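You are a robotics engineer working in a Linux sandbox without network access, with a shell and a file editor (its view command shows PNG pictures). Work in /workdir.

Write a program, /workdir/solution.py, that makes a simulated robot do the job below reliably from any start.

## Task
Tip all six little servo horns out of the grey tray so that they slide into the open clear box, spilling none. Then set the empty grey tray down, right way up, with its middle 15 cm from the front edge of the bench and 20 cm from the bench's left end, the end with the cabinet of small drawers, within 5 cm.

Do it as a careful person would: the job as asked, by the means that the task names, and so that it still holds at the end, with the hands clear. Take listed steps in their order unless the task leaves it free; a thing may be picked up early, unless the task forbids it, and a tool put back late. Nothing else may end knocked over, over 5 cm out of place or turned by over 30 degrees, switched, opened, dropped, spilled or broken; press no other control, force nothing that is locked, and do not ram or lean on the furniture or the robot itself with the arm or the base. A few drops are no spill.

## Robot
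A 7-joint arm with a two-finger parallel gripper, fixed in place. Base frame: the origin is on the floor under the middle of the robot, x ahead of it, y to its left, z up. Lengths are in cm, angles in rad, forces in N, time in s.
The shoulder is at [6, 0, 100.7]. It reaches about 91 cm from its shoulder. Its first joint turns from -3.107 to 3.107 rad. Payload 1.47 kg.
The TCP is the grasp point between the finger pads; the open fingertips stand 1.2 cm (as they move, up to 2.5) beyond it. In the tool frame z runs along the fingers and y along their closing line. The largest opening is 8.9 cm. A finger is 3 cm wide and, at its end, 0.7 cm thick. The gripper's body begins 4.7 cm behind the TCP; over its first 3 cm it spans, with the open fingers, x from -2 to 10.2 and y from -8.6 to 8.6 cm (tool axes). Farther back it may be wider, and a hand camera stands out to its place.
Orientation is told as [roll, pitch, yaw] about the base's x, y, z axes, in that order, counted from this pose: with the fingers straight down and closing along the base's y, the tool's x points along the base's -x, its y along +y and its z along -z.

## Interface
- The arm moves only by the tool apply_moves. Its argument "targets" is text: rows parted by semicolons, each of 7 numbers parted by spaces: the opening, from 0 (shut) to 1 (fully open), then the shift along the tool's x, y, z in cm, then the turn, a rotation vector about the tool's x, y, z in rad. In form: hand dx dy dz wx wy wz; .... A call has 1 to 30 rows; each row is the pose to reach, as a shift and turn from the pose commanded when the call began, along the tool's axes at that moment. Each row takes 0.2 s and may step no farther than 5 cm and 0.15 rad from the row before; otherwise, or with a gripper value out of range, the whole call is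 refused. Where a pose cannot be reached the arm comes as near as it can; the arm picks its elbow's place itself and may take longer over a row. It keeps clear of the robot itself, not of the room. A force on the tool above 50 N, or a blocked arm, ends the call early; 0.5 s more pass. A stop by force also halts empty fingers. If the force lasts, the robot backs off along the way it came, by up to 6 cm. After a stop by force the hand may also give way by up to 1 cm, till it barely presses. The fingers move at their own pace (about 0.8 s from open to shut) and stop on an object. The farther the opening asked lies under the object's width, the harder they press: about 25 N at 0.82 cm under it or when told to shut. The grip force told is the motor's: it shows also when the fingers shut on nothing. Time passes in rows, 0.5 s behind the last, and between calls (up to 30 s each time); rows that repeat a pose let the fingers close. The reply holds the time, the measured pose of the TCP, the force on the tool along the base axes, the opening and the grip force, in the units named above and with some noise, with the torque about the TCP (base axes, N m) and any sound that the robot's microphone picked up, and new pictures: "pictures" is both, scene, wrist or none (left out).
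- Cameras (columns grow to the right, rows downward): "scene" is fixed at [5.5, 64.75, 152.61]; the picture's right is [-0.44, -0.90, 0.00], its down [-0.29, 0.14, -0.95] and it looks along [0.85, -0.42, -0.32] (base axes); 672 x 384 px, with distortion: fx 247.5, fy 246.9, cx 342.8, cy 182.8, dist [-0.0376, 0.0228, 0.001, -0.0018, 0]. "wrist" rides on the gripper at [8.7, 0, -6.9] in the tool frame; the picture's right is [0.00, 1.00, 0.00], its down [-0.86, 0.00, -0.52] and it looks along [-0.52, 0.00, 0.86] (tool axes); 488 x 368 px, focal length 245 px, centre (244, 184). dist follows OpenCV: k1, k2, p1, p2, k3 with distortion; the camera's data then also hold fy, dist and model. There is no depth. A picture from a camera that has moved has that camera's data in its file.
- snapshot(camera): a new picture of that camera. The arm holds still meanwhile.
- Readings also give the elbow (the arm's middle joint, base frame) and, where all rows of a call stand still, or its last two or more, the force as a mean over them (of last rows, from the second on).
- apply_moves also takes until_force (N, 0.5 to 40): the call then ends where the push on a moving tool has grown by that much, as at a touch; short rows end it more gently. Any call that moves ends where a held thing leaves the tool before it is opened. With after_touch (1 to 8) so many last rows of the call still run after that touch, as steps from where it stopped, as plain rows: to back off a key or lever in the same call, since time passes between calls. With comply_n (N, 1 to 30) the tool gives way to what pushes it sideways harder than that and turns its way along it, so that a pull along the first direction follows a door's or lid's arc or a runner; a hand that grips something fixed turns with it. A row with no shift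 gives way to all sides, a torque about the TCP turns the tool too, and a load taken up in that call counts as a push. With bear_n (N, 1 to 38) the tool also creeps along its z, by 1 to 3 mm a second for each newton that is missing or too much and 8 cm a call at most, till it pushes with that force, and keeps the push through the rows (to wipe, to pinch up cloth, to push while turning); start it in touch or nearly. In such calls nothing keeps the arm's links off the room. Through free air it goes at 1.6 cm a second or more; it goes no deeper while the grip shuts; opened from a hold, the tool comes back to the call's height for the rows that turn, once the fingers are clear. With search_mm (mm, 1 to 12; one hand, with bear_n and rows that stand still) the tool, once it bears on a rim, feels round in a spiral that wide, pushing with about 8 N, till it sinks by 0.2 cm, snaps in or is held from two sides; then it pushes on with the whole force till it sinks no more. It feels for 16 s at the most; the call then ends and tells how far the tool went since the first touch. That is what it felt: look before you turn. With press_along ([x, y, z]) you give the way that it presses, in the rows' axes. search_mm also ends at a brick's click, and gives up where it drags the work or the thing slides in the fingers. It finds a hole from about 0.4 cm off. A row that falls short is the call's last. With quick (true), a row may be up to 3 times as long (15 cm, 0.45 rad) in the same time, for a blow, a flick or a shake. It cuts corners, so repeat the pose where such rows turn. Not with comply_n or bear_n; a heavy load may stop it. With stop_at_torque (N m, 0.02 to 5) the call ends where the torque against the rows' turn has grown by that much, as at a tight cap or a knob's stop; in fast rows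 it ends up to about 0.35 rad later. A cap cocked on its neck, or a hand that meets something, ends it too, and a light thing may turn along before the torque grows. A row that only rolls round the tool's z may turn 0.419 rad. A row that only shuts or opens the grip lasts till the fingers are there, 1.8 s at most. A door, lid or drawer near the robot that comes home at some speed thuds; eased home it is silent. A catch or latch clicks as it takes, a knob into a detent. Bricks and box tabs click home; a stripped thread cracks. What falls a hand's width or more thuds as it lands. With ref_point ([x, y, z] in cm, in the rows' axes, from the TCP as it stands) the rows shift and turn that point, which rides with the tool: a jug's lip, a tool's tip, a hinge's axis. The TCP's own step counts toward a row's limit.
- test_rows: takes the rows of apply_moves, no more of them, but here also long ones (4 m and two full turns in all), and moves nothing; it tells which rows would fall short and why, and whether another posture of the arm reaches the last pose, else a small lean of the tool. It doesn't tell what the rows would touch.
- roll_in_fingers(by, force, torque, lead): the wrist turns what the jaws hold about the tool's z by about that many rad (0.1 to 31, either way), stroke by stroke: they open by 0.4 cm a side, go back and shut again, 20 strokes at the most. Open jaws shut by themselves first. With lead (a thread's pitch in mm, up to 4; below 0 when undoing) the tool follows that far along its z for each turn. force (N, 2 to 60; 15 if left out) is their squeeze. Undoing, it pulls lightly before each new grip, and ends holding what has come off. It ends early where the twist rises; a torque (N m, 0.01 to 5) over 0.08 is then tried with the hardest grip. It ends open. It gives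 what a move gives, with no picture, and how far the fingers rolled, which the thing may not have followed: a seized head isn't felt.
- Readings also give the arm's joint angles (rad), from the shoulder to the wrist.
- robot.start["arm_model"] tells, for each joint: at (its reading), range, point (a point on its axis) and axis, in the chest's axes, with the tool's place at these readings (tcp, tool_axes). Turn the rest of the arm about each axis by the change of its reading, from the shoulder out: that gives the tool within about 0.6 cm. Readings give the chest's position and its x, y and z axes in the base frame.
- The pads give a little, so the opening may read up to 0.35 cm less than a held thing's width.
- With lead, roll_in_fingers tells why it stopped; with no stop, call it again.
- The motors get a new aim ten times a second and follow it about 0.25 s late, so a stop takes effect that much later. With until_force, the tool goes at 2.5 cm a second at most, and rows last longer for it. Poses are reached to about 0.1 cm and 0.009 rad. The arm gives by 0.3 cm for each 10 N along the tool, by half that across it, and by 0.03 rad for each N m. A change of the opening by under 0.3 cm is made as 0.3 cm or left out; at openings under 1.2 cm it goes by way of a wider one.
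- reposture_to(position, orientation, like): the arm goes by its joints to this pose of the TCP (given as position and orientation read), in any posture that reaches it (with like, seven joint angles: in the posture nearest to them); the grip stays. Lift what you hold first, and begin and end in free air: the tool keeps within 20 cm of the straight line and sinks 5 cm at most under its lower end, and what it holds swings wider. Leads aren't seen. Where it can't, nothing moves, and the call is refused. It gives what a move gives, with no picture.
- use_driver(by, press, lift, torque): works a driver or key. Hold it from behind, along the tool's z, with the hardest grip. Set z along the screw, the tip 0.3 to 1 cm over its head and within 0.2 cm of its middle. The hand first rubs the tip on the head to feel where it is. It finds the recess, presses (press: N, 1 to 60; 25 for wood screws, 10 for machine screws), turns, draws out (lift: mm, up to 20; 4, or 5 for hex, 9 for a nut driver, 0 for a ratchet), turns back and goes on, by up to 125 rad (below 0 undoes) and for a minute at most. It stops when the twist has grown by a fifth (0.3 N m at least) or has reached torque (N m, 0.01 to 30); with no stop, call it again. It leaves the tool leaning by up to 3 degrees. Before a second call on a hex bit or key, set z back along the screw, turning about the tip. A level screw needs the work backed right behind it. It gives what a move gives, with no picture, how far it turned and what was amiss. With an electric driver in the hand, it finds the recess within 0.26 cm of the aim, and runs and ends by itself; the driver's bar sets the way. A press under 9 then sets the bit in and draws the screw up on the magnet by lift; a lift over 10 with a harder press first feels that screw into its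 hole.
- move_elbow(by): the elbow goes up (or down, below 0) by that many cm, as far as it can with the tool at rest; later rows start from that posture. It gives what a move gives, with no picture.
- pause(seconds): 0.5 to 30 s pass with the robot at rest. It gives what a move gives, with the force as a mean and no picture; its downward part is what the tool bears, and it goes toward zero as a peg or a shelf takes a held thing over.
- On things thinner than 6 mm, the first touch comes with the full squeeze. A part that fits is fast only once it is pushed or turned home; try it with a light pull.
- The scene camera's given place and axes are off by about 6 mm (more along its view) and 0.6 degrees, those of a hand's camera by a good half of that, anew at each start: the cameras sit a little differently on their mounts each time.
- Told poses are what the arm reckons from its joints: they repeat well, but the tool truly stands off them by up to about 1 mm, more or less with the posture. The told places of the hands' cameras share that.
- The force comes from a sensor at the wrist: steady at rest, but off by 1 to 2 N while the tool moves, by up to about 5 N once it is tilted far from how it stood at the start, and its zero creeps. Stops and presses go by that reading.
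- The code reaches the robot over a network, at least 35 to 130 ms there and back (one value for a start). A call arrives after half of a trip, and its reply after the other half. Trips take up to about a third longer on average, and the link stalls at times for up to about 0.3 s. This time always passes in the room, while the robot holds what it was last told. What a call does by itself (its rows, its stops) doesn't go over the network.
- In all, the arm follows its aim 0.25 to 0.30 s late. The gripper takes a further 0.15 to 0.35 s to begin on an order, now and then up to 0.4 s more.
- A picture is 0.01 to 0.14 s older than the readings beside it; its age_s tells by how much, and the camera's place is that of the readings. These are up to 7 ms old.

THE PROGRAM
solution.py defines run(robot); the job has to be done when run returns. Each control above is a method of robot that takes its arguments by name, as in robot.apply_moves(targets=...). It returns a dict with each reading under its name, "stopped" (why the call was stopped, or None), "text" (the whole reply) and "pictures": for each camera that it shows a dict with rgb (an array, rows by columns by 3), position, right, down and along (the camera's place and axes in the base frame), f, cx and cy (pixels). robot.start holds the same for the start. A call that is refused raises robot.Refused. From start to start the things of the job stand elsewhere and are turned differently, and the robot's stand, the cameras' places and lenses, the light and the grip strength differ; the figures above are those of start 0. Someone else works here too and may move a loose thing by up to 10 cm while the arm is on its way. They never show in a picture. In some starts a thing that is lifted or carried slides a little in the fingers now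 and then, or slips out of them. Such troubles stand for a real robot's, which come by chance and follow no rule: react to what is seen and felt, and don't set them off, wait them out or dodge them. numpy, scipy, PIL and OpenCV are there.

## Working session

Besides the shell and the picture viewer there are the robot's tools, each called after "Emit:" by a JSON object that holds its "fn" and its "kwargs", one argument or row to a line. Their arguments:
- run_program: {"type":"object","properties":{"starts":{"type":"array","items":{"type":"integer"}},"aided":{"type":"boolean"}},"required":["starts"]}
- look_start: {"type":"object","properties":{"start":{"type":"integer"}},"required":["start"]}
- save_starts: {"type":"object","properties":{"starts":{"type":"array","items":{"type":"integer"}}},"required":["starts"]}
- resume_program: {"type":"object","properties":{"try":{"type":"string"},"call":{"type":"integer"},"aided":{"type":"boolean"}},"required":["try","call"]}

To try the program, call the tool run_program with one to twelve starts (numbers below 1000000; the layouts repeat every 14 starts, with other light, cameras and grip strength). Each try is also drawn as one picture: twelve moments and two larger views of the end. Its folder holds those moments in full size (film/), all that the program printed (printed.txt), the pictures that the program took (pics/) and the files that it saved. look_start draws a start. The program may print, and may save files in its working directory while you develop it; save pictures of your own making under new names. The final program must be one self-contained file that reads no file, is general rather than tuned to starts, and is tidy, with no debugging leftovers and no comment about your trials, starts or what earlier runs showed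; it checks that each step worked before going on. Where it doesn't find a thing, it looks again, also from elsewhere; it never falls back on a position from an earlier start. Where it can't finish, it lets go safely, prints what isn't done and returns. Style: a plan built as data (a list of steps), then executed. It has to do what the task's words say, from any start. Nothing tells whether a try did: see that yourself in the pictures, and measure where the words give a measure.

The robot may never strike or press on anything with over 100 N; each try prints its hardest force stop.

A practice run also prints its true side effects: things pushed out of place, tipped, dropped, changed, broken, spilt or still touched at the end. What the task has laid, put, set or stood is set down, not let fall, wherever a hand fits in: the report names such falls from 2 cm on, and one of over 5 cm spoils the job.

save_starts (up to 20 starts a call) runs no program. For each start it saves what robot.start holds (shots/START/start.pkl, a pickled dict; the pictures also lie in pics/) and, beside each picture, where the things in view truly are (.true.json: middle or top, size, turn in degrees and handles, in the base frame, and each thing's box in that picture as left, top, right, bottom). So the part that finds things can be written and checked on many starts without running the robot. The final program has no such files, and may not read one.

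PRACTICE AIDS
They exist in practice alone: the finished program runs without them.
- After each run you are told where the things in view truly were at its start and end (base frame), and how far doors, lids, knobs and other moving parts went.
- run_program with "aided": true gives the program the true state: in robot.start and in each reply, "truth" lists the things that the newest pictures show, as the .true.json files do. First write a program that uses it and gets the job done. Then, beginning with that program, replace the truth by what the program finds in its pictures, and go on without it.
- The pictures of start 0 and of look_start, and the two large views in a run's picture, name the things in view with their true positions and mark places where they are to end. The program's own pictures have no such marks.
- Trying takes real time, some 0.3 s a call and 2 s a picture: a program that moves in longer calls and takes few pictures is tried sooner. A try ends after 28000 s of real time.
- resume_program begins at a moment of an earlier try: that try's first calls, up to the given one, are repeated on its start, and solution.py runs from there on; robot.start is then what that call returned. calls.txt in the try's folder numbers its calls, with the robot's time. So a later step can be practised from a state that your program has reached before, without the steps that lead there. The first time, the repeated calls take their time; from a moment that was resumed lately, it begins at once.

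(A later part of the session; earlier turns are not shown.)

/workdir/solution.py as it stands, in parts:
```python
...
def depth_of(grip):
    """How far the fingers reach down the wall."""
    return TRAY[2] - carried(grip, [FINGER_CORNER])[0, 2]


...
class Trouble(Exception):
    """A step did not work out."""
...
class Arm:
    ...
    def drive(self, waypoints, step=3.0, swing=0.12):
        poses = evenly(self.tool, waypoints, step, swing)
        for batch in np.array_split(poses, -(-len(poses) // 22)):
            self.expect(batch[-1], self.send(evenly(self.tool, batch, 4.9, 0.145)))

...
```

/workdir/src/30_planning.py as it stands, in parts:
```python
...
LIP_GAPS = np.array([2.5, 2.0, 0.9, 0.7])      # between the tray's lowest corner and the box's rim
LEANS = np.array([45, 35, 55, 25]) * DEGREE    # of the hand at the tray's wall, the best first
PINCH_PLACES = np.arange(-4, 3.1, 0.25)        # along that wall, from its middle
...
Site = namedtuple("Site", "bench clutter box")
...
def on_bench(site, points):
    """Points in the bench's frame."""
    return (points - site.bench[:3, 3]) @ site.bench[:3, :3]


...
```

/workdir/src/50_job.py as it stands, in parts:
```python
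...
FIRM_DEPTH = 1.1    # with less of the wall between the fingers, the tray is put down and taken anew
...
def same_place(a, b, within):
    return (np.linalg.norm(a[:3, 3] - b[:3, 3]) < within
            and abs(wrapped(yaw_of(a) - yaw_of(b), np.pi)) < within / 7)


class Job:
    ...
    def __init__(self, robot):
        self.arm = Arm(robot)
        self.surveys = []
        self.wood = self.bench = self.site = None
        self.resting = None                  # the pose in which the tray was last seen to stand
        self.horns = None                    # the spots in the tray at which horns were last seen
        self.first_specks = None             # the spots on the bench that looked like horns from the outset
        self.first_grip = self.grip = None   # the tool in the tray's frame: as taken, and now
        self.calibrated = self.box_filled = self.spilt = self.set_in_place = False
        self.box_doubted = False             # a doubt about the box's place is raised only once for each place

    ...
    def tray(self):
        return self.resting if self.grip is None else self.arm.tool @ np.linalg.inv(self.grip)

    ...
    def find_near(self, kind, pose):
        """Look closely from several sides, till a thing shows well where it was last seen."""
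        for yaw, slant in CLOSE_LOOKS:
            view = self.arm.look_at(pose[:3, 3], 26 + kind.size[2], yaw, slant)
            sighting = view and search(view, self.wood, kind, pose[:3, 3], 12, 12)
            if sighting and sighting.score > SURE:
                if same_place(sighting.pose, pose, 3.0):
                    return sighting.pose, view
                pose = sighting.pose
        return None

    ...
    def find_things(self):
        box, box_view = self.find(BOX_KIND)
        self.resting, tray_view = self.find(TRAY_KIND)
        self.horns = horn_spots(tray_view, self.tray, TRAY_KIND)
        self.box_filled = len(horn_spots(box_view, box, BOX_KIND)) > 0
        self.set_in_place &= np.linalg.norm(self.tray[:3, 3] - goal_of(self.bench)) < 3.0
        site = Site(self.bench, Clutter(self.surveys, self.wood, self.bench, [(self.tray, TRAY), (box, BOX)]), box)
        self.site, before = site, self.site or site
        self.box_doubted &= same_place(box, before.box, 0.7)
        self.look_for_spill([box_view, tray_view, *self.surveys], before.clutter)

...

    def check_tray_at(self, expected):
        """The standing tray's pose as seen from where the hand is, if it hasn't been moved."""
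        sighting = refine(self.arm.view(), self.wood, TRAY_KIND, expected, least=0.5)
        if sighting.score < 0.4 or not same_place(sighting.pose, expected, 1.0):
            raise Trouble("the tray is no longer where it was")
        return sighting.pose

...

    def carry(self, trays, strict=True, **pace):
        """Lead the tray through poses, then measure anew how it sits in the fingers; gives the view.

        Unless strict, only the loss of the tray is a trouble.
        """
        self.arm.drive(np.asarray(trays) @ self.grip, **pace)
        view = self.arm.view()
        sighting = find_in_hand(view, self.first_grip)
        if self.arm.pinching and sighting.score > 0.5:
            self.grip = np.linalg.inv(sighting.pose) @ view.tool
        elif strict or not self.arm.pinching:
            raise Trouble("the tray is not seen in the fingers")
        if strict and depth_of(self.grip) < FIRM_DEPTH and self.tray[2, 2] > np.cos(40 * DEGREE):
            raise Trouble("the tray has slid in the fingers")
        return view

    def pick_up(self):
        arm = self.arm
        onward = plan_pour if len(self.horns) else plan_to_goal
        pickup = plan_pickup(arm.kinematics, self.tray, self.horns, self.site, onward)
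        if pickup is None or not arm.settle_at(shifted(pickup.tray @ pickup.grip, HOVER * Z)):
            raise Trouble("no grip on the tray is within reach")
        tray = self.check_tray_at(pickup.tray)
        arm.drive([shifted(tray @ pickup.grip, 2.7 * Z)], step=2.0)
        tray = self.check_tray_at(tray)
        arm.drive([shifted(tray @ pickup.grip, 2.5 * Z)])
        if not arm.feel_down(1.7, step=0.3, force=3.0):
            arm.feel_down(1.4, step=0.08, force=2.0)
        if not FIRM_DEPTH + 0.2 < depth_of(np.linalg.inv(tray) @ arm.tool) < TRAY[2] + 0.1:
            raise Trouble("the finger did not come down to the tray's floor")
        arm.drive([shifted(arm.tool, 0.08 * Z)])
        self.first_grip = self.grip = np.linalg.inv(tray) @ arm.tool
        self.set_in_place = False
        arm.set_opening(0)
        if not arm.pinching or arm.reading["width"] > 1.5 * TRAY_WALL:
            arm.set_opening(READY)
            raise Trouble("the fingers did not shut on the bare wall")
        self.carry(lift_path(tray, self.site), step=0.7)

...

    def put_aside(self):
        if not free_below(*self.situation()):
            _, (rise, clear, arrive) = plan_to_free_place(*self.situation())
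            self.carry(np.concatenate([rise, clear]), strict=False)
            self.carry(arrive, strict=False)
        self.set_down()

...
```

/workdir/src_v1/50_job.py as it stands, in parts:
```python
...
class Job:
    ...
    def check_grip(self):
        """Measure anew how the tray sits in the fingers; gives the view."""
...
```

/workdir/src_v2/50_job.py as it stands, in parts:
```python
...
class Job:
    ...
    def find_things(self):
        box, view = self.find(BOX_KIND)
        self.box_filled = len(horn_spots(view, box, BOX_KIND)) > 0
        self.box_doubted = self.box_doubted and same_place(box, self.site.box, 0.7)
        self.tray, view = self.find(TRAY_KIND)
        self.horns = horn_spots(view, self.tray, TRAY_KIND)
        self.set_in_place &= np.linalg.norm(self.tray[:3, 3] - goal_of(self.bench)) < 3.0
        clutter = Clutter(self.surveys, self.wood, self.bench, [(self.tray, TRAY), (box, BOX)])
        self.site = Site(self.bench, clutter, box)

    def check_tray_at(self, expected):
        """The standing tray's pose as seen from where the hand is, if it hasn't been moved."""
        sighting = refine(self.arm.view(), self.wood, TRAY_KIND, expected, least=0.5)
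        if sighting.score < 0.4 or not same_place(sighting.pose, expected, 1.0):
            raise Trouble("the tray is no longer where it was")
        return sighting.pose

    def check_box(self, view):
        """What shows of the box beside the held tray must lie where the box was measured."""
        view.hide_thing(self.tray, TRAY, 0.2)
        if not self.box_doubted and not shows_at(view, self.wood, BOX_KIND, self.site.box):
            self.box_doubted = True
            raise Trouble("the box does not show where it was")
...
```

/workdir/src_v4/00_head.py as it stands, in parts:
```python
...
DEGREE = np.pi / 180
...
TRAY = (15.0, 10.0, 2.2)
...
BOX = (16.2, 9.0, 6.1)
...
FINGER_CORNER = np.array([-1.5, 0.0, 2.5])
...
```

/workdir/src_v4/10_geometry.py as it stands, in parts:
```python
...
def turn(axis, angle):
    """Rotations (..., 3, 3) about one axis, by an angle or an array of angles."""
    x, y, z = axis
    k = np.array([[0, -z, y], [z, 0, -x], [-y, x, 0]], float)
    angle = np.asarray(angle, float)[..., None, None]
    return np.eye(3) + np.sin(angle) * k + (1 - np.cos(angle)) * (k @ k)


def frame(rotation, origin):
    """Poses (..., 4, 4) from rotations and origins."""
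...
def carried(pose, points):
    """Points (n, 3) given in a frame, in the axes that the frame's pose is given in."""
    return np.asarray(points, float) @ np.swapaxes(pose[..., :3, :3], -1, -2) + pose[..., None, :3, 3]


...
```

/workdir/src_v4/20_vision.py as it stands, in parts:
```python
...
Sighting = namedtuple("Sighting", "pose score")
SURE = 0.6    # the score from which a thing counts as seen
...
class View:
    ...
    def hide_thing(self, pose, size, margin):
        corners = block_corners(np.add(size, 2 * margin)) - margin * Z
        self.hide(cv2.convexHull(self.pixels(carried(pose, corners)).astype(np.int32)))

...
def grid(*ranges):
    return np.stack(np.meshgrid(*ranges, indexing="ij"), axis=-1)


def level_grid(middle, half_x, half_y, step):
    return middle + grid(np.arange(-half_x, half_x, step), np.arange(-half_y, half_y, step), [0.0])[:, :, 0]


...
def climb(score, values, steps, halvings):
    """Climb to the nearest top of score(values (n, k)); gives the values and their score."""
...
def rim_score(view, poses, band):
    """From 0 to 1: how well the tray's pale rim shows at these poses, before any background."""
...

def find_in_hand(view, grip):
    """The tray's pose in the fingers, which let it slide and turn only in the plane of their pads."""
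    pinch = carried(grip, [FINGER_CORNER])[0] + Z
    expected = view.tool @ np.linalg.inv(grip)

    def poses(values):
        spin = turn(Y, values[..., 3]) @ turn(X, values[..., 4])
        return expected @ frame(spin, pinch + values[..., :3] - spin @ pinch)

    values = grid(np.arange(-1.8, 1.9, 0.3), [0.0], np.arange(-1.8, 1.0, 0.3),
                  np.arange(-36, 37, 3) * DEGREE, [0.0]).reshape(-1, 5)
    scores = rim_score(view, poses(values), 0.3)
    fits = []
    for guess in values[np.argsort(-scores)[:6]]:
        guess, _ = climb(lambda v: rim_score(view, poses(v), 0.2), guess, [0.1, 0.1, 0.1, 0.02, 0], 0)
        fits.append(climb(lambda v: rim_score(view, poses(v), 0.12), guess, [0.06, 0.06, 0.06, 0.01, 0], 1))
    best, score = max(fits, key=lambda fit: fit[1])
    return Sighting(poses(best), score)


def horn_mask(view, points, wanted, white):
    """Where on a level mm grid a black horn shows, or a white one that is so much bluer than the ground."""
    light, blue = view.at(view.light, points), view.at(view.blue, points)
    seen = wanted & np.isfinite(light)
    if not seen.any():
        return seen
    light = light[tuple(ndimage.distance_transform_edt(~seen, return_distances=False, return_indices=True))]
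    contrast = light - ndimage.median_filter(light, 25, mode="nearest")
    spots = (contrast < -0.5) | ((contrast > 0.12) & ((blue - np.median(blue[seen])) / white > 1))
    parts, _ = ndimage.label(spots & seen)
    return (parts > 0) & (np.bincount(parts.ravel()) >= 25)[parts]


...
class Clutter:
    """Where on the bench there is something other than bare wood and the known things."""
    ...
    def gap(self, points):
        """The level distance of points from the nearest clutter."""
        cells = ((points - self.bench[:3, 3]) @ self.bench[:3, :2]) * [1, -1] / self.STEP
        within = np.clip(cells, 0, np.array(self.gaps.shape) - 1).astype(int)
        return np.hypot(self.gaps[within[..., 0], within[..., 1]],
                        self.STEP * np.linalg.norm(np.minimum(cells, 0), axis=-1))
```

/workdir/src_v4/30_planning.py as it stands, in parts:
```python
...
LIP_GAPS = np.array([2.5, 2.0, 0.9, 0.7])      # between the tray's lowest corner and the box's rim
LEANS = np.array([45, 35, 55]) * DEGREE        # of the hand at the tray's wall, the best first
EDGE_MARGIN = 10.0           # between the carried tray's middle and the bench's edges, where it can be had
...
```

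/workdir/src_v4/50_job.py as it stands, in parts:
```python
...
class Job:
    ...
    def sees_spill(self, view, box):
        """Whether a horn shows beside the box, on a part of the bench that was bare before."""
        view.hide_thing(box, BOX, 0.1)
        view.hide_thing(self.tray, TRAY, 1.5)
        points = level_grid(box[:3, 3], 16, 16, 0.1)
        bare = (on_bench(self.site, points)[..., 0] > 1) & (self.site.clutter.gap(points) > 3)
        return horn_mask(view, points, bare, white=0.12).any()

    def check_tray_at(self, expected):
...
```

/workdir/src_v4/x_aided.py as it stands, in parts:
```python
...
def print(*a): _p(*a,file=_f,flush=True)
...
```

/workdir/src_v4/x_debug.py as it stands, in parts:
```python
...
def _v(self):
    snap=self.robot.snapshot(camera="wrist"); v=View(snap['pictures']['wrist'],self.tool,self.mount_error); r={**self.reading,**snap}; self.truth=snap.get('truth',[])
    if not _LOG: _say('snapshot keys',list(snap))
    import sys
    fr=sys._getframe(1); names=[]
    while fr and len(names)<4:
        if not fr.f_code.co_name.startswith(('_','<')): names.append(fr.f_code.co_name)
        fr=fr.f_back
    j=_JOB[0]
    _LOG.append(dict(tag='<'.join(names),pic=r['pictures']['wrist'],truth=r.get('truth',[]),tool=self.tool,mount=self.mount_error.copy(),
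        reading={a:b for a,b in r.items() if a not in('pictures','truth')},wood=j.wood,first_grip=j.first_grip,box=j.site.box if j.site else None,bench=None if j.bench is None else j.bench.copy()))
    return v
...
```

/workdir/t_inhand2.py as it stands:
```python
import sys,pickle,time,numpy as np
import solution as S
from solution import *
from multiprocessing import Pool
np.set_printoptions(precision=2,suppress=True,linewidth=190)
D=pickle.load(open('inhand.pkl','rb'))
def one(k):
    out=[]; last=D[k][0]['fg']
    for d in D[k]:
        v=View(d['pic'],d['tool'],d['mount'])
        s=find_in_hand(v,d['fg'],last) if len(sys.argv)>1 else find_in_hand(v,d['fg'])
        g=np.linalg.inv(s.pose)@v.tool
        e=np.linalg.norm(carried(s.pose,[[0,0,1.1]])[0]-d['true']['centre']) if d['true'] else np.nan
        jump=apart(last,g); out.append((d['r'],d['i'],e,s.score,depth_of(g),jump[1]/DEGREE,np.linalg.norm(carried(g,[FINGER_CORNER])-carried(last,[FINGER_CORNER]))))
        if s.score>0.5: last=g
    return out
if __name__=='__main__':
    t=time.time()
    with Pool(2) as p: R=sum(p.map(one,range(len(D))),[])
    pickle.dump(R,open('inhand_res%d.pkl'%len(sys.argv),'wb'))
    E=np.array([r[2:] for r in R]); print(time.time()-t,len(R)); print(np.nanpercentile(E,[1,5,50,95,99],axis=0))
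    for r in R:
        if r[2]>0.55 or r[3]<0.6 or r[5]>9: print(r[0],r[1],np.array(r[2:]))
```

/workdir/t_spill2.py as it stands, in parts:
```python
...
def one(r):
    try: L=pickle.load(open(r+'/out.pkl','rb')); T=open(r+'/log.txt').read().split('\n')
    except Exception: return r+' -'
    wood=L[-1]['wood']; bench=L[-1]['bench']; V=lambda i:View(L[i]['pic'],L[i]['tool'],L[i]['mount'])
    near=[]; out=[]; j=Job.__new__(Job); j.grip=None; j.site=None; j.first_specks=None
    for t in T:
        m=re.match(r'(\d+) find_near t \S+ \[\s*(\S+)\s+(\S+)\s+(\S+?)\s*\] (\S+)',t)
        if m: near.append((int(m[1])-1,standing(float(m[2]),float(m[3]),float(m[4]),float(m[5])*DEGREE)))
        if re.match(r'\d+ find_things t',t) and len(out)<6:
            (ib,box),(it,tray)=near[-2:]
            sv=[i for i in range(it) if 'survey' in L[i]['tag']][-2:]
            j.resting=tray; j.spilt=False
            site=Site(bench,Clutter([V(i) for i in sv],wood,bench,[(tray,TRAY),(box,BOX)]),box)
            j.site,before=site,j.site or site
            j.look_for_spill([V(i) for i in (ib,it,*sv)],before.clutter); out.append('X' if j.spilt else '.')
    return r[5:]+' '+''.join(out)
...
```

View /workdir/a.png

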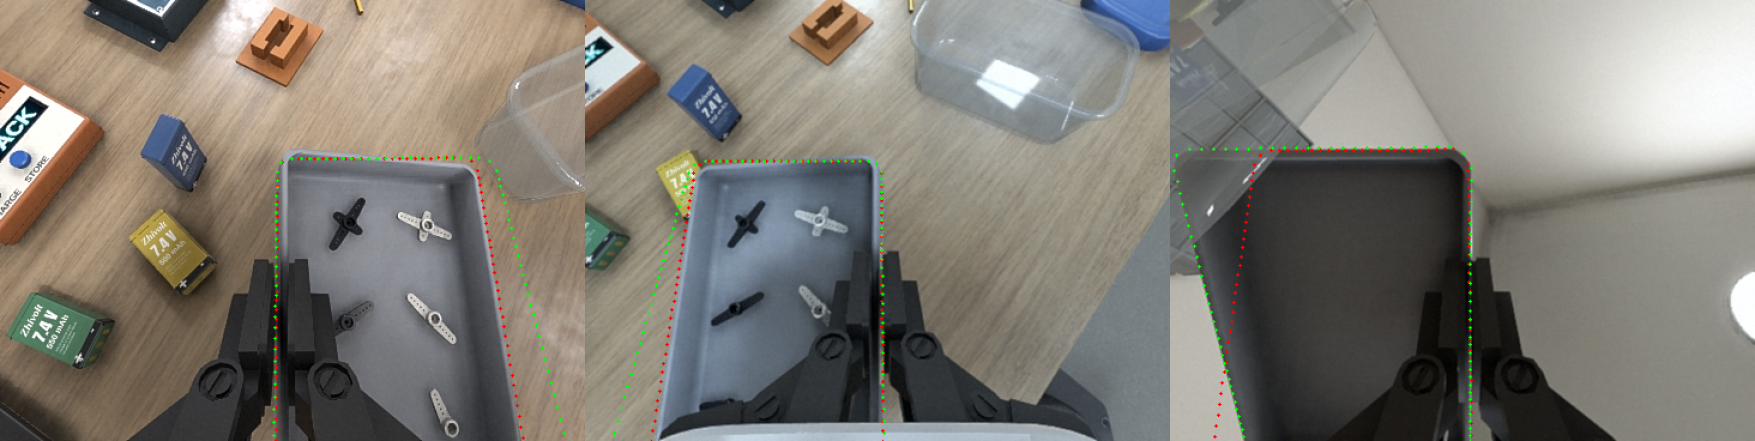

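```bash
cd /workdir && python3 - <<'P'
p='src/20_vision.py'; s=open(p).read()
old=s[s.index('def find_in_hand'):s.index('def horn_mask')]
new='''def find_in_hand(view, grip):
    """The tray's pose in the fingers, which let it slide and turn from its last grip in the plane of their pads."""
    pinch = carried(grip, [FINGER_CORNER])[0] + Z
    expected = view.tool @ np.linalg.inv(grip)

    def poses(values):
        spin = turn(Y, values[..., 3])
        return expected @ frame(spin, pinch + values[..., :3] - spin @ pinch)

    slides = np.arange(-1.8, 1.9, 0.3)
    values = grid(slides, [0.0], slides, np.arange(-24, 25, 3) * DEGREE).reshape(-1, 4)
    scores = rim_score(view, poses(values), 0.3)
    fits = []
    for guess in (np.zeros(4), *values[np.argsort(-scores)[:6]]):
        guess, _ = climb(lambda v: rim_score(view, poses(v), 0.2), guess, [0.1, 0.1, 0.1, 0.02], 0)
        fits.append(climb(lambda v: rim_score(view, poses(v), 0.12), guess, [0.06, 0.06, 0.06, 0.01], 1))
    best, score = max(fits, key=lambda fit: fit[1])
    return Sighting(poses(best), score)


'''
s=s.replace(old,new); open(p,'w').write(s)

p='src/30_planning.py'; s=open(p).read()
s=s.replace("LEANS = np.array([45, 35, 55, 25]) * DEGREE    #","LEANS = np.array([45, 35, 55]) * DEGREE        #"); open(p,'w').write(s)

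p='src/50_job.py'; s=open(p).read()
s=s.replace("find_in_hand(view, self.first_grip)","find_in_hand(view, self.grip)").replace("sighting.score > 0.5:\n            self.grip","sighting.score > SURE:\n            self.grip")
old=s[s.index('        site = Site(self.bench, Clutter'):s.index('    def check_tray_at')]
new='''        self.box_doubted = self.box_doubted and same_place(box, self.site.box, 0.7)
        clutter = Clutter(self.surveys, self.wood, self.bench, [(self.tray, TRAY), (box, BOX)])
        self.site = Site(self.bench, clutter, box)
        self.watch_for_spill([box_view, tray_view, *self.surveys])

    def watch_for_spill(self, views):
        """The first views tell where the bench round the box is spotless; a horn there in later ones is spilt."""
        for view in views:
            view.hide_thing(self.site.box, BOX, 0.1)
            view.hide_thing(self.tray, TRAY, 1.5)
        if self.spotless is None:
            points = level_grid(self.site.box[:3, 3], 18, 22, 0.1)
            specks = np.any([horn_mask(view, points, True, white=0.06) for view in views], axis=0)
            self.spotless = points, ((on_bench(self.site, points)[..., 0] > 1) & (self.site.clutter.gap(points) > 3)
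                                     & ~ndimage.maximum_filter(specks, 30))
        else:
            self.spilt |= any(horn_mask(view, *self.spotless, white=0.12).any() for view in views)

'''
s=s.replace(old,new)
s=s.replace("        self.first_specks = None             # the spots on the bench that looked like horns from the outset\n",
            "        self.spotless = None                 # a grid round the box, and where it was spotless at first\n")
open(p,'w').write(s)
P
bash build.sh dbg
sed -i 's/s=find_in_hand(v,d\[.fg.\],last) if len(sys.argv)>1 else find_in_hand(v,d\[.fg.\])/s=find_in_hand(v,last)/; s/s.score>0.5/s.score>0.6/' t_inhand2.py
OMP_NUM_THREADS=1 timeout 560 python3 t_inhand2.py x
sed -i 's/j.first_specks=None/j.spotless=None/; s/j.site,before=site,j.site or site/j.site=site/; s/j.look_for_spill(\(.*\),before.clutter)/j.watch_for_spill(\1)/' t_spill2.py
OMP_NUM_THREADS=1 python3 t_spill2.py 'runs/01[0-8]_*'
```

```text
125.29693961143494 960
[[0.04 0.74 0.24 0.   0.01]
 [0.07 0.77 0.97 0.   0.03]
 [0.18 0.89 1.69 0.29 0.08]
 [0.38 0.94 1.95 1.43 0.47]
 [0.47 0.95 2.07 3.29 1.33]]
010_start35 12 [ 1.9   0.75 -0.43  0.24  2.37]
013_start41 12 [ 1.6   0.82 -0.04  0.3   1.66]
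016_start58 13 [ 9.64  0.22  1.33 28.87  2.37]
010_start30 ... | 010_start31 .. | 010_start32 ... | 010_start33 .. | 010_start34 .. | 010_start35 ... | 011_start36 ... | 011_start37 .X | 011_start38 .X | 012_start37 .X | 012_start39 ..X | 013_start40 ..... | 013_start41 .. | 013_start42 .. | 013_start43 .. | 013_start44 .. | 013_start45 .. | 013_start46 .. | 013_start47 .... | 013_start48 .. | 013_start49 .. | 013_start50 .. | 013_start51 .. | runs/014_start41 - | runs/015_start41 - | 016_start40 .. | 016_start41 ...... | 016_start56 .. | 016_start57 .. | 016_start58 .XXX | 016_start59 .. | 016_start60 .... | 016_start61 .. | 016_start62 .. | 016_start63 .. | 016_start64 ..... | 016_start67 .. | 017_start41 .. | 017_start58 .XX.XX | 017_start68 .... | 017_start69 .. | 017_start70 ... | 017_start71 .. | 017_start72 .. | 017_start73 .. | 017_start74 .... | 017_start75 .. | 017_start76 .. | 017_start77 .. | 018_start58 .. | 018_start80 .. | 018_start81 ... | 018_start82 .. | 018_start83 .. | 018_start84 .. | 018_start85 .. | 018_start86 .. | 018_start87 .. | 018_start88 ... | 018_start89 .... | 018_start94 ....
158.55939960479736
```

```bash
cd /workdir && python3 - <<'P'
p='src/50_job.py'; s=open(p).read()
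old=s[s.index('    def carry(self'):s.index('    def pick_up')]
new='''    def check_grip(self, strict):
        """Measure anew how the tray sits in the fingers; gives the view. Unless strict, only its loss counts."""
        view = self.arm.view()
        sighting = find_in_hand(view, self.grip)
        if self.arm.pinching and sighting.score > SURE:
            self.grip = np.linalg.inv(sighting.pose) @ view.tool
        elif strict or not self.arm.pinching:
            raise Trouble("the tray is not seen in the fingers")
        if strict and depth_of(self.grip) < FIRM_DEPTH and self.tray[2, 2] > np.cos(40 * DEGREE):
            raise Trouble("the tray has slid in the fingers")
        return view

    def carry(self, trays, strict=True, **pace):
        """Lead the tray through poses, then check the grip; gives the view."""
        self.arm.drive(np.asarray(trays) @ self.grip, **pace)
        return self.check_grip(strict)

'''
s=s.replace(old,new)
s=s.replace('''    def put_aside(self):
''','''    def put_aside(self):
        self.check_grip(strict=False)
''')
open(p,'w').write(s)
P
sed -i "s/fr.f_code.co_name.startswith(('_','<'))/fr.f_code.co_name.startswith(('_','<','check_grip'))/" src/x_debug.py
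bash build.sh; awk 'length>115{print FILENAME": "FNR": "length}' solution.py; python3 -m pyflakes solution.py 2>&1 | head; sed -n '/^FIRM_DEPTH/,$p' solution.py
```

```text
solution.py: 378: 116
solution.py: 904: 116
python3.13: No module named pyflakes
FIRM_DEPTH = 1.1    # with less of the wall between the fingers, the tray is put down and taken anew
SLIDE_LIMIT = 0.3   # so is a full tray that has sunk by this much before it is raised over the box
SURVEY_SPOTS = [(60, 8), (68, -14), (52, 25), (72, 20), (54, -35), (45, 0)]       # x, y of the places looked at
CLOSE_LOOKS = [(0.0, 0.0), (0.7, 0.35), (-0.7, 0.35), (0.0, 0.55), (0.0, -0.2)]   # yaw, slant
CALIBRATION_LOOKS = [(1.1, 0.0), (0.0, 0.4), (-1.1, 0.0), (0.0, -0.25)]


def same_place(a, b, within):
    return (np.linalg.norm(a[:3, 3] - b[:3, 3]) < within
            and abs(wrapped(yaw_of(a) - yaw_of(b), np.pi)) < within / 7)


class Job:
    """The steps of the job, and what they have found out so far."""

    def __init__(self, robot):
        self.arm = Arm(robot)
        self.surveys = []
        self.wood = self.bench = self.site = None
        self.resting = None                  # the pose in which the tray was last seen to stand
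        self.horns = None                    # the spots in the tray at which horns were last seen
        self.spotless = None                 # a grid round the box, and where it was spotless at first
        self.first_grip = self.grip = None   # the tool in the tray's frame: as taken, and now
        self.calibrated = self.box_filled = self.spilt = self.set_in_place = False
        self.box_doubted = False             # a doubt about the box's place is raised only once for each place

    @property
    def tray(self):
        return self.resting if self.grip is None else self.arm.tool @ np.linalg.inv(self.grip)

    # Looking.

    def survey_view(self, index):
        """The view from high over one of the survey spots, taken when first asked for."""
        while len(self.surveys) <= index:
            spot = np.r_[SURVEY_SPOTS[len(self.surveys)], self.arm.kinematics.points[0, 2] - 20]
            view = self.arm.look_at(spot, 52)
            if view is None:
                raise Trouble("a place to look from is out of reach")
            self.surveys.append(view)
        return self.surveys[index]

    def find_bench(self):
        self.arm.set_opening(READY)
        self.surveys = []
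        for index in range(1, len(SURVEY_SPOTS)):
            views = [self.survey_view(index - 1), self.survey_view(index)]
            self.wood = wood_blueness(views[0])
            height, agreement = bench_height(views, self.wood)
            found = [bench_frame(view, self.wood, height) for view in self.surveys] if agreement > 0.4 else []
            self.bench = next((bench for bench in found if bench is not None), None)
            if self.bench is not None:
                return
        raise Trouble("its front left corner does not show")

    def find(self, kind):
        """Search the bench for a thing; gives its pose and a close view of it."""
        middle = carried(self.bench, [[20, -55, 0]])[0]
        for first in range(0, len(SURVEY_SPOTS), 2):
            sightings = [search(self.survey_view(first + i), self.wood, kind, middle, 21, 54) for i in (0, 1)]
            for sighting in sorted(sightings, key=lambda sighting: -sighting.score):
                found = sighting.score > 0.4 and self.find_near(kind, sighting.pose)
                if found:
                    return found
        raise Trouble(f"the {kind.name} is not seen standing on the bench")

    def find_near(self, kind, pose):
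        """Look closely from several sides, till a thing shows well where it was last seen."""
        for yaw, slant in CLOSE_LOOKS:
            view = self.arm.look_at(pose[:3, 3], 26 + kind.size[2], yaw, slant)
            sighting = view and search(view, self.wood, kind, pose[:3, 3], 12, 12)
            if sighting and sighting.score > SURE:
                if same_place(sighting.pose, pose, 3.0):
                    return sighting.pose, view
                pose = sighting.pose
        return None

    def calibrate_camera(self):
        """Views of the tray from several sides tell how the camera sits and how high the bench is."""
        tray, _ = self.find(TRAY_KIND)
        equations, places = [np.hstack([np.zeros((3, 3)), 0.1 * np.eye(3)])], [np.zeros(3)]
        for yaw, slant in CALIBRATION_LOOKS:
            view = self.arm.look_at(tray[:3, 3], 26, yaw, slant)
            sighting = view and refine(view, self.wood, TRAY_KIND, tray, free_height=True)
            if sighting and sighting.score > SURE:
                equations.append(np.hstack([np.eye(3), -view.tool[:3, :3]]))
                places.append(sighting.pose[:3, 3])
        if len(places) < 4:
            raise Trouble("the tray was lost from sight")
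        equations, places = np.vstack(equations), np.concatenate(places)
        solution = np.linalg.lstsq(equations, places, rcond=None)[0]
        if np.abs(equations @ solution - places).max() > 0.4:
            raise Trouble("the views of the tray disagree")
        self.bench[2, 3], self.arm.mount_error, self.calibrated = solution[2], solution[3:], True

    def find_things(self):
        box, box_view = self.find(BOX_KIND)
        self.resting, tray_view = self.find(TRAY_KIND)
        self.horns = horn_spots(tray_view, self.tray, TRAY_KIND)
        self.box_filled = len(horn_spots(box_view, box, BOX_KIND)) > 0
        self.set_in_place &= np.linalg.norm(self.tray[:3, 3] - goal_of(self.bench)) < 3.0
        self.box_doubted = self.box_doubted and same_place(box, self.site.box, 0.7)
        clutter = Clutter(self.surveys, self.wood, self.bench, [(self.tray, TRAY), (box, BOX)])
        self.site = Site(self.bench, clutter, box)
        self.watch_for_spill([box_view, tray_view, *self.surveys])

    def watch_for_spill(self, views):
        """The first views tell where the bench round the box is spotless; a horn there in later ones is spilt."""
        for view in views:
            view.hide_thing(self.site.box, BOX, 0.1)
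            view.hide_thing(self.tray, TRAY, 1.5)
        if self.spotless is None:
            points = level_grid(self.site.box[:3, 3], 18, 22, 0.1)
            specks = np.any([horn_mask(view, points, True, white=0.06) for view in views], axis=0)
            self.spotless = points, ((on_bench(self.site, points)[..., 0] > 1) & (self.site.clutter.gap(points) > 3)
                                     & ~ndimage.maximum_filter(specks, 30))
        else:
            self.spilt |= any(horn_mask(view, *self.spotless, white=0.12).any() for view in views)

    def check_tray_at(self, expected):
        """The standing tray's pose as seen from where the hand is, if it hasn't been moved."""
        sighting = refine(self.arm.view(), self.wood, TRAY_KIND, expected, least=0.5)
        if sighting.score < 0.4 or not same_place(sighting.pose, expected, 1.0):
            raise Trouble("the tray is no longer where it was")
        return sighting.pose

    def check_box(self, view):
        """What shows of the box beside the held tray must lie where the box was measured."""
        view.hide_thing(self.tray, TRAY, 0.2)
        if not self.box_doubted and not shows_at(view, self.wood, BOX_KIND, self.site.box):
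            self.box_doubted = True
            raise Trouble("the box does not show where it was")

    def check_result(self):
        self.surveys = []
        self.find_things()
        if len(self.horns) or not self.set_in_place:
            raise Trouble("the tray does not stand empty in its place")

    # Handling.

    def check_grip(self, strict):
        """Measure anew how the tray sits in the fingers; gives the view. Unless strict, only its loss counts."""
        view = self.arm.view()
        sighting = find_in_hand(view, self.grip)
        if self.arm.pinching and sighting.score > SURE:
            self.grip = np.linalg.inv(sighting.pose) @ view.tool
        elif strict or not self.arm.pinching:
            raise Trouble("the tray is not seen in the fingers")
        if strict and depth_of(self.grip) < FIRM_DEPTH and self.tray[2, 2] > np.cos(40 * DEGREE):
            raise Trouble("the tray has slid in the fingers")
        return view

    def carry(self, trays, strict=True, **pace):
        """Lead the tray through poses, then check the grip; gives the view."""
        self.arm.drive(np.asarray(trays) @ self.grip, **pace)
        return self.check_grip(strict)

    def pick_up(self):
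        arm = self.arm
        onward = plan_pour if len(self.horns) else plan_to_goal
        pickup = plan_pickup(arm.kinematics, self.tray, self.horns, self.site, onward)
        if pickup is None or not arm.settle_at(shifted(pickup.tray @ pickup.grip, HOVER * Z)):
            raise Trouble("no grip on the tray is within reach")
        tray = self.check_tray_at(pickup.tray)
        arm.drive([shifted(tray @ pickup.grip, 2.7 * Z)], step=2.0)
        tray = self.check_tray_at(tray)
        arm.drive([shifted(tray @ pickup.grip, 2.5 * Z)])
        if not arm.feel_down(1.7, step=0.3, force=3.0):
            arm.feel_down(1.4, step=0.08, force=2.0)
        if not FIRM_DEPTH + 0.2 < depth_of(np.linalg.inv(tray) @ arm.tool) < TRAY[2] + 0.1:
            raise Trouble("the finger did not come down to the tray's floor")
        arm.drive([shifted(arm.tool, 0.08 * Z)])
        self.first_grip = self.grip = np.linalg.inv(tray) @ arm.tool
        self.set_in_place = False
        arm.set_opening(0)
        if not arm.pinching or arm.reading["width"] > 1.5 * TRAY_WALL:
            arm.set_opening(READY)
            raise Trouble("the fingers did not shut on the bare wall")
        self.carry(lift_path(tray, self.site), step=0.7)

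    def situation(self):
        """What the planners need to know while the tray is held."""
        return self.arm.kinematics, self.arm.joints, self.grip, self.tray, self.site

    def pour(self):
        cost, (bring, rise, reach, gather, aim, empty) = plan_pour(*self.situation())
        if cost >= UNFIT:
            raise Trouble("no pour is within reach with this grip")
        self.carry(bring)
        if depth_of(self.first_grip) - depth_of(self.grip) > SLIDE_LIMIT:
            raise Trouble("the full tray has slid in the fingers")
        self.check_box(self.carry(np.concatenate([rise, reach, gather])))
        for leg in (*np.split(aim, 2), empty):
            self.carry(leg)
        view = self.carry(np.concatenate([empty[-2::-2], aim[::-2], gather[-1:]]), swing=0.14)
        self.horns = horn_spots(view, self.tray, TRAY_KIND)
        if len(self.horns):
            raise Trouble("horns are left in the tray")

    def put_in_place(self):
        cost, (rise, clear, arrive) = plan_to_goal(*self.situation())
        if cost >= UNFIT:
            raise Trouble("the tray's place is out of reach with this grip")
        self.carry(np.concatenate([rise, clear]))
        self.carry(arrive, strict=False)
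        self.set_down()
        self.set_in_place = True

    def put_aside(self):
        self.check_grip(strict=False)
        if not free_below(*self.situation()):
            _, (rise, clear, arrive) = plan_to_free_place(*self.situation())
            self.carry(np.concatenate([rise, clear]), strict=False)
            self.carry(arrive, strict=False)
        self.set_down()

    def set_down(self):
        """Lower the tray till the bench takes it, and let go."""
        arm, top = self.arm, self.bench[2, 3]
        x, y, z = self.tray[:3, 3]
        self.carry([standing(x, y, min(z, top + 1.3), yaw_of(self.tray))], strict=False)
        if not arm.feel_down(self.finger_height(), step=0.1, force=3.0):
            raise Trouble("the tray did not touch the bench")
        if self.tray[2, 3] > top + 0.9:
            raise Trouble("the tray met something above the bench")
        self.let_go()

    def finger_height(self):
        return carried(self.arm.tool, [FINGER_CORNER])[0, 2] - self.bench[2, 3]

    def let_go(self):
        self.arm.set_opening(READY)
        self.first_grip = self.grip = None
        if self.bench is not None:
            self.arm.drive([shifted(self.arm.tool, np.clip(24 - self.finger_height(), 0, 12) * Z)], step=2.0)

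    def make_safe(self):
        """After a trouble: stand the tray on the bench if it is still held, and take the hand away."""
        self.surveys = []
        for _ in range(2):
            if self.arm.pinching and attempt("put the tray aside", self.put_aside):
                return
        if self.arm.pinching:
            self.arm.feel_down(self.finger_height(), step=0.2, force=4.0)
        self.let_go()

    def shortcomings(self):
        """What is not done, as far as the last pictures tell."""
        faults = {"the tray has not been emptied": self.horns is None or len(self.horns) > 0,
                  "no horns are seen in the box": not self.box_filled,
                  "a horn lies spilt beside the box": self.spilt,
                  "the tray has not been set down in its place": not self.set_in_place}
        return [fault for fault, holds in faults.items() if holds]


def attempt(title, action, *arguments):
    """Do one thing; if it doesn't work out, say why and give False."""
    try:
        action(*arguments)
    except Trouble as trouble:
        print(f"Could not {title}: {trouble}.")
        return False
    return True


Step = namedtuple("Step", "title action needed")
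PLAN = [
    Step("find the bench", Job.find_bench, lambda job: job.bench is None),
    Step("calibrate the hand's camera", Job.calibrate_camera, lambda job: not job.calibrated),
    Step("find the box and the tray", Job.find_things, lambda job: True),
    Step("pick up the tray", Job.pick_up, lambda job: len(job.horns) or not job.set_in_place),
    Step("tip the horns into the box", Job.pour, lambda job: len(job.horns)),
    Step("set the tray down in its place", Job.put_in_place, lambda job: job.grip is not None),
    Step("confirm the result", Job.check_result, lambda job: True),
]
ROUNDS = 20   # after a trouble the plan begins again, leaving out the steps that are no longer needed


def run(robot):
    job = Job(robot)
    for _ in range(ROUNDS):
        if all(attempt(step.title, step.action, job) for step in PLAN if step.needed(job)):
            break
        attempt("take the hand away", job.make_safe)
    faults = job.shortcomings()
    print(f"Not done: {'; '.join(faults)}." if faults
          else "Done: the tray stands empty in its place; horns show in the box and none beside it.")
```

```bash
cd /workdir && python3 - <<'P'
p='src/20_vision.py'; s=open(p).read()
s=s.replace('''"""The tray's pose in the fingers, which let it slide and turn from its last grip in the plane of their pads."""''',
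 '''"""The tray's pose in the fingers; it may have slid and turned in the plane of their pads."""''')
open(p,'w').write(s)
p='src/50_job.py'; s=open(p).read()
s=s.replace('''            self.spotless = points, ((on_bench(self.site, points)[..., 0] > 1) & (self.site.clutter.gap(points) > 3)
                                     & ~ndimage.maximum_filter(specks, 30))
''','''            bare = (on_bench(self.site, points)[..., 0] > 1) & (self.site.clutter.gap(points) > 3)
            self.spotless = points, bare & ~ndimage.maximum_filter(specks, 30)
''')
open(p,'w').write(s)
P
bash build.sh; awk 'length>115{print FILENAME": "FNR": "length}' solution.py; wc -l solution.py
python3 - <<'P'
import ast,re,collections
s=open('/workdir/solution.py').read(); t=ast.parse(s)
words=collections.Counter(re.findall(r'[A-Za-z_]\w*',s))
defs={n.name for n in ast.walk(t) if isinstance(n,(ast.FunctionDef,ast.ClassDef))}|{n.id for n in ast.walk(t) if isinstance(n,ast.Name) and isinstance(n.ctx,ast.Store)}|{a.arg for n in ast.walk(t) if isinstance(n,ast.arguments) for a in n.args}
print('used once:',[d for d in defs if words[d]<2])
for f in ast.walk(t):
    if isinstance(f,ast.FunctionDef):
        st={n.id for n in ast.walk(f) if isinstance(n,ast.Name) and isinstance(n.ctx,ast.Store)}|{a.arg for a in f.args.args}
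        ld={n.id for n in ast.walk(f) if isinstance(n,ast.Name) and isinstance(n.ctx,ast.Load)}
        if st-ld-{'_','self'}: print(f.name,st-ld-{'_','self'})
P
grep -n -i -E "open\(|pickle|truth|debug|trial|sleep" solution.py; cp -r src src_v5; md5sum solution.py
```

```text
1077 solution.py
used once: ['run']
aae5a2a7f49baca1d05604874795cfa2  solution.py
```

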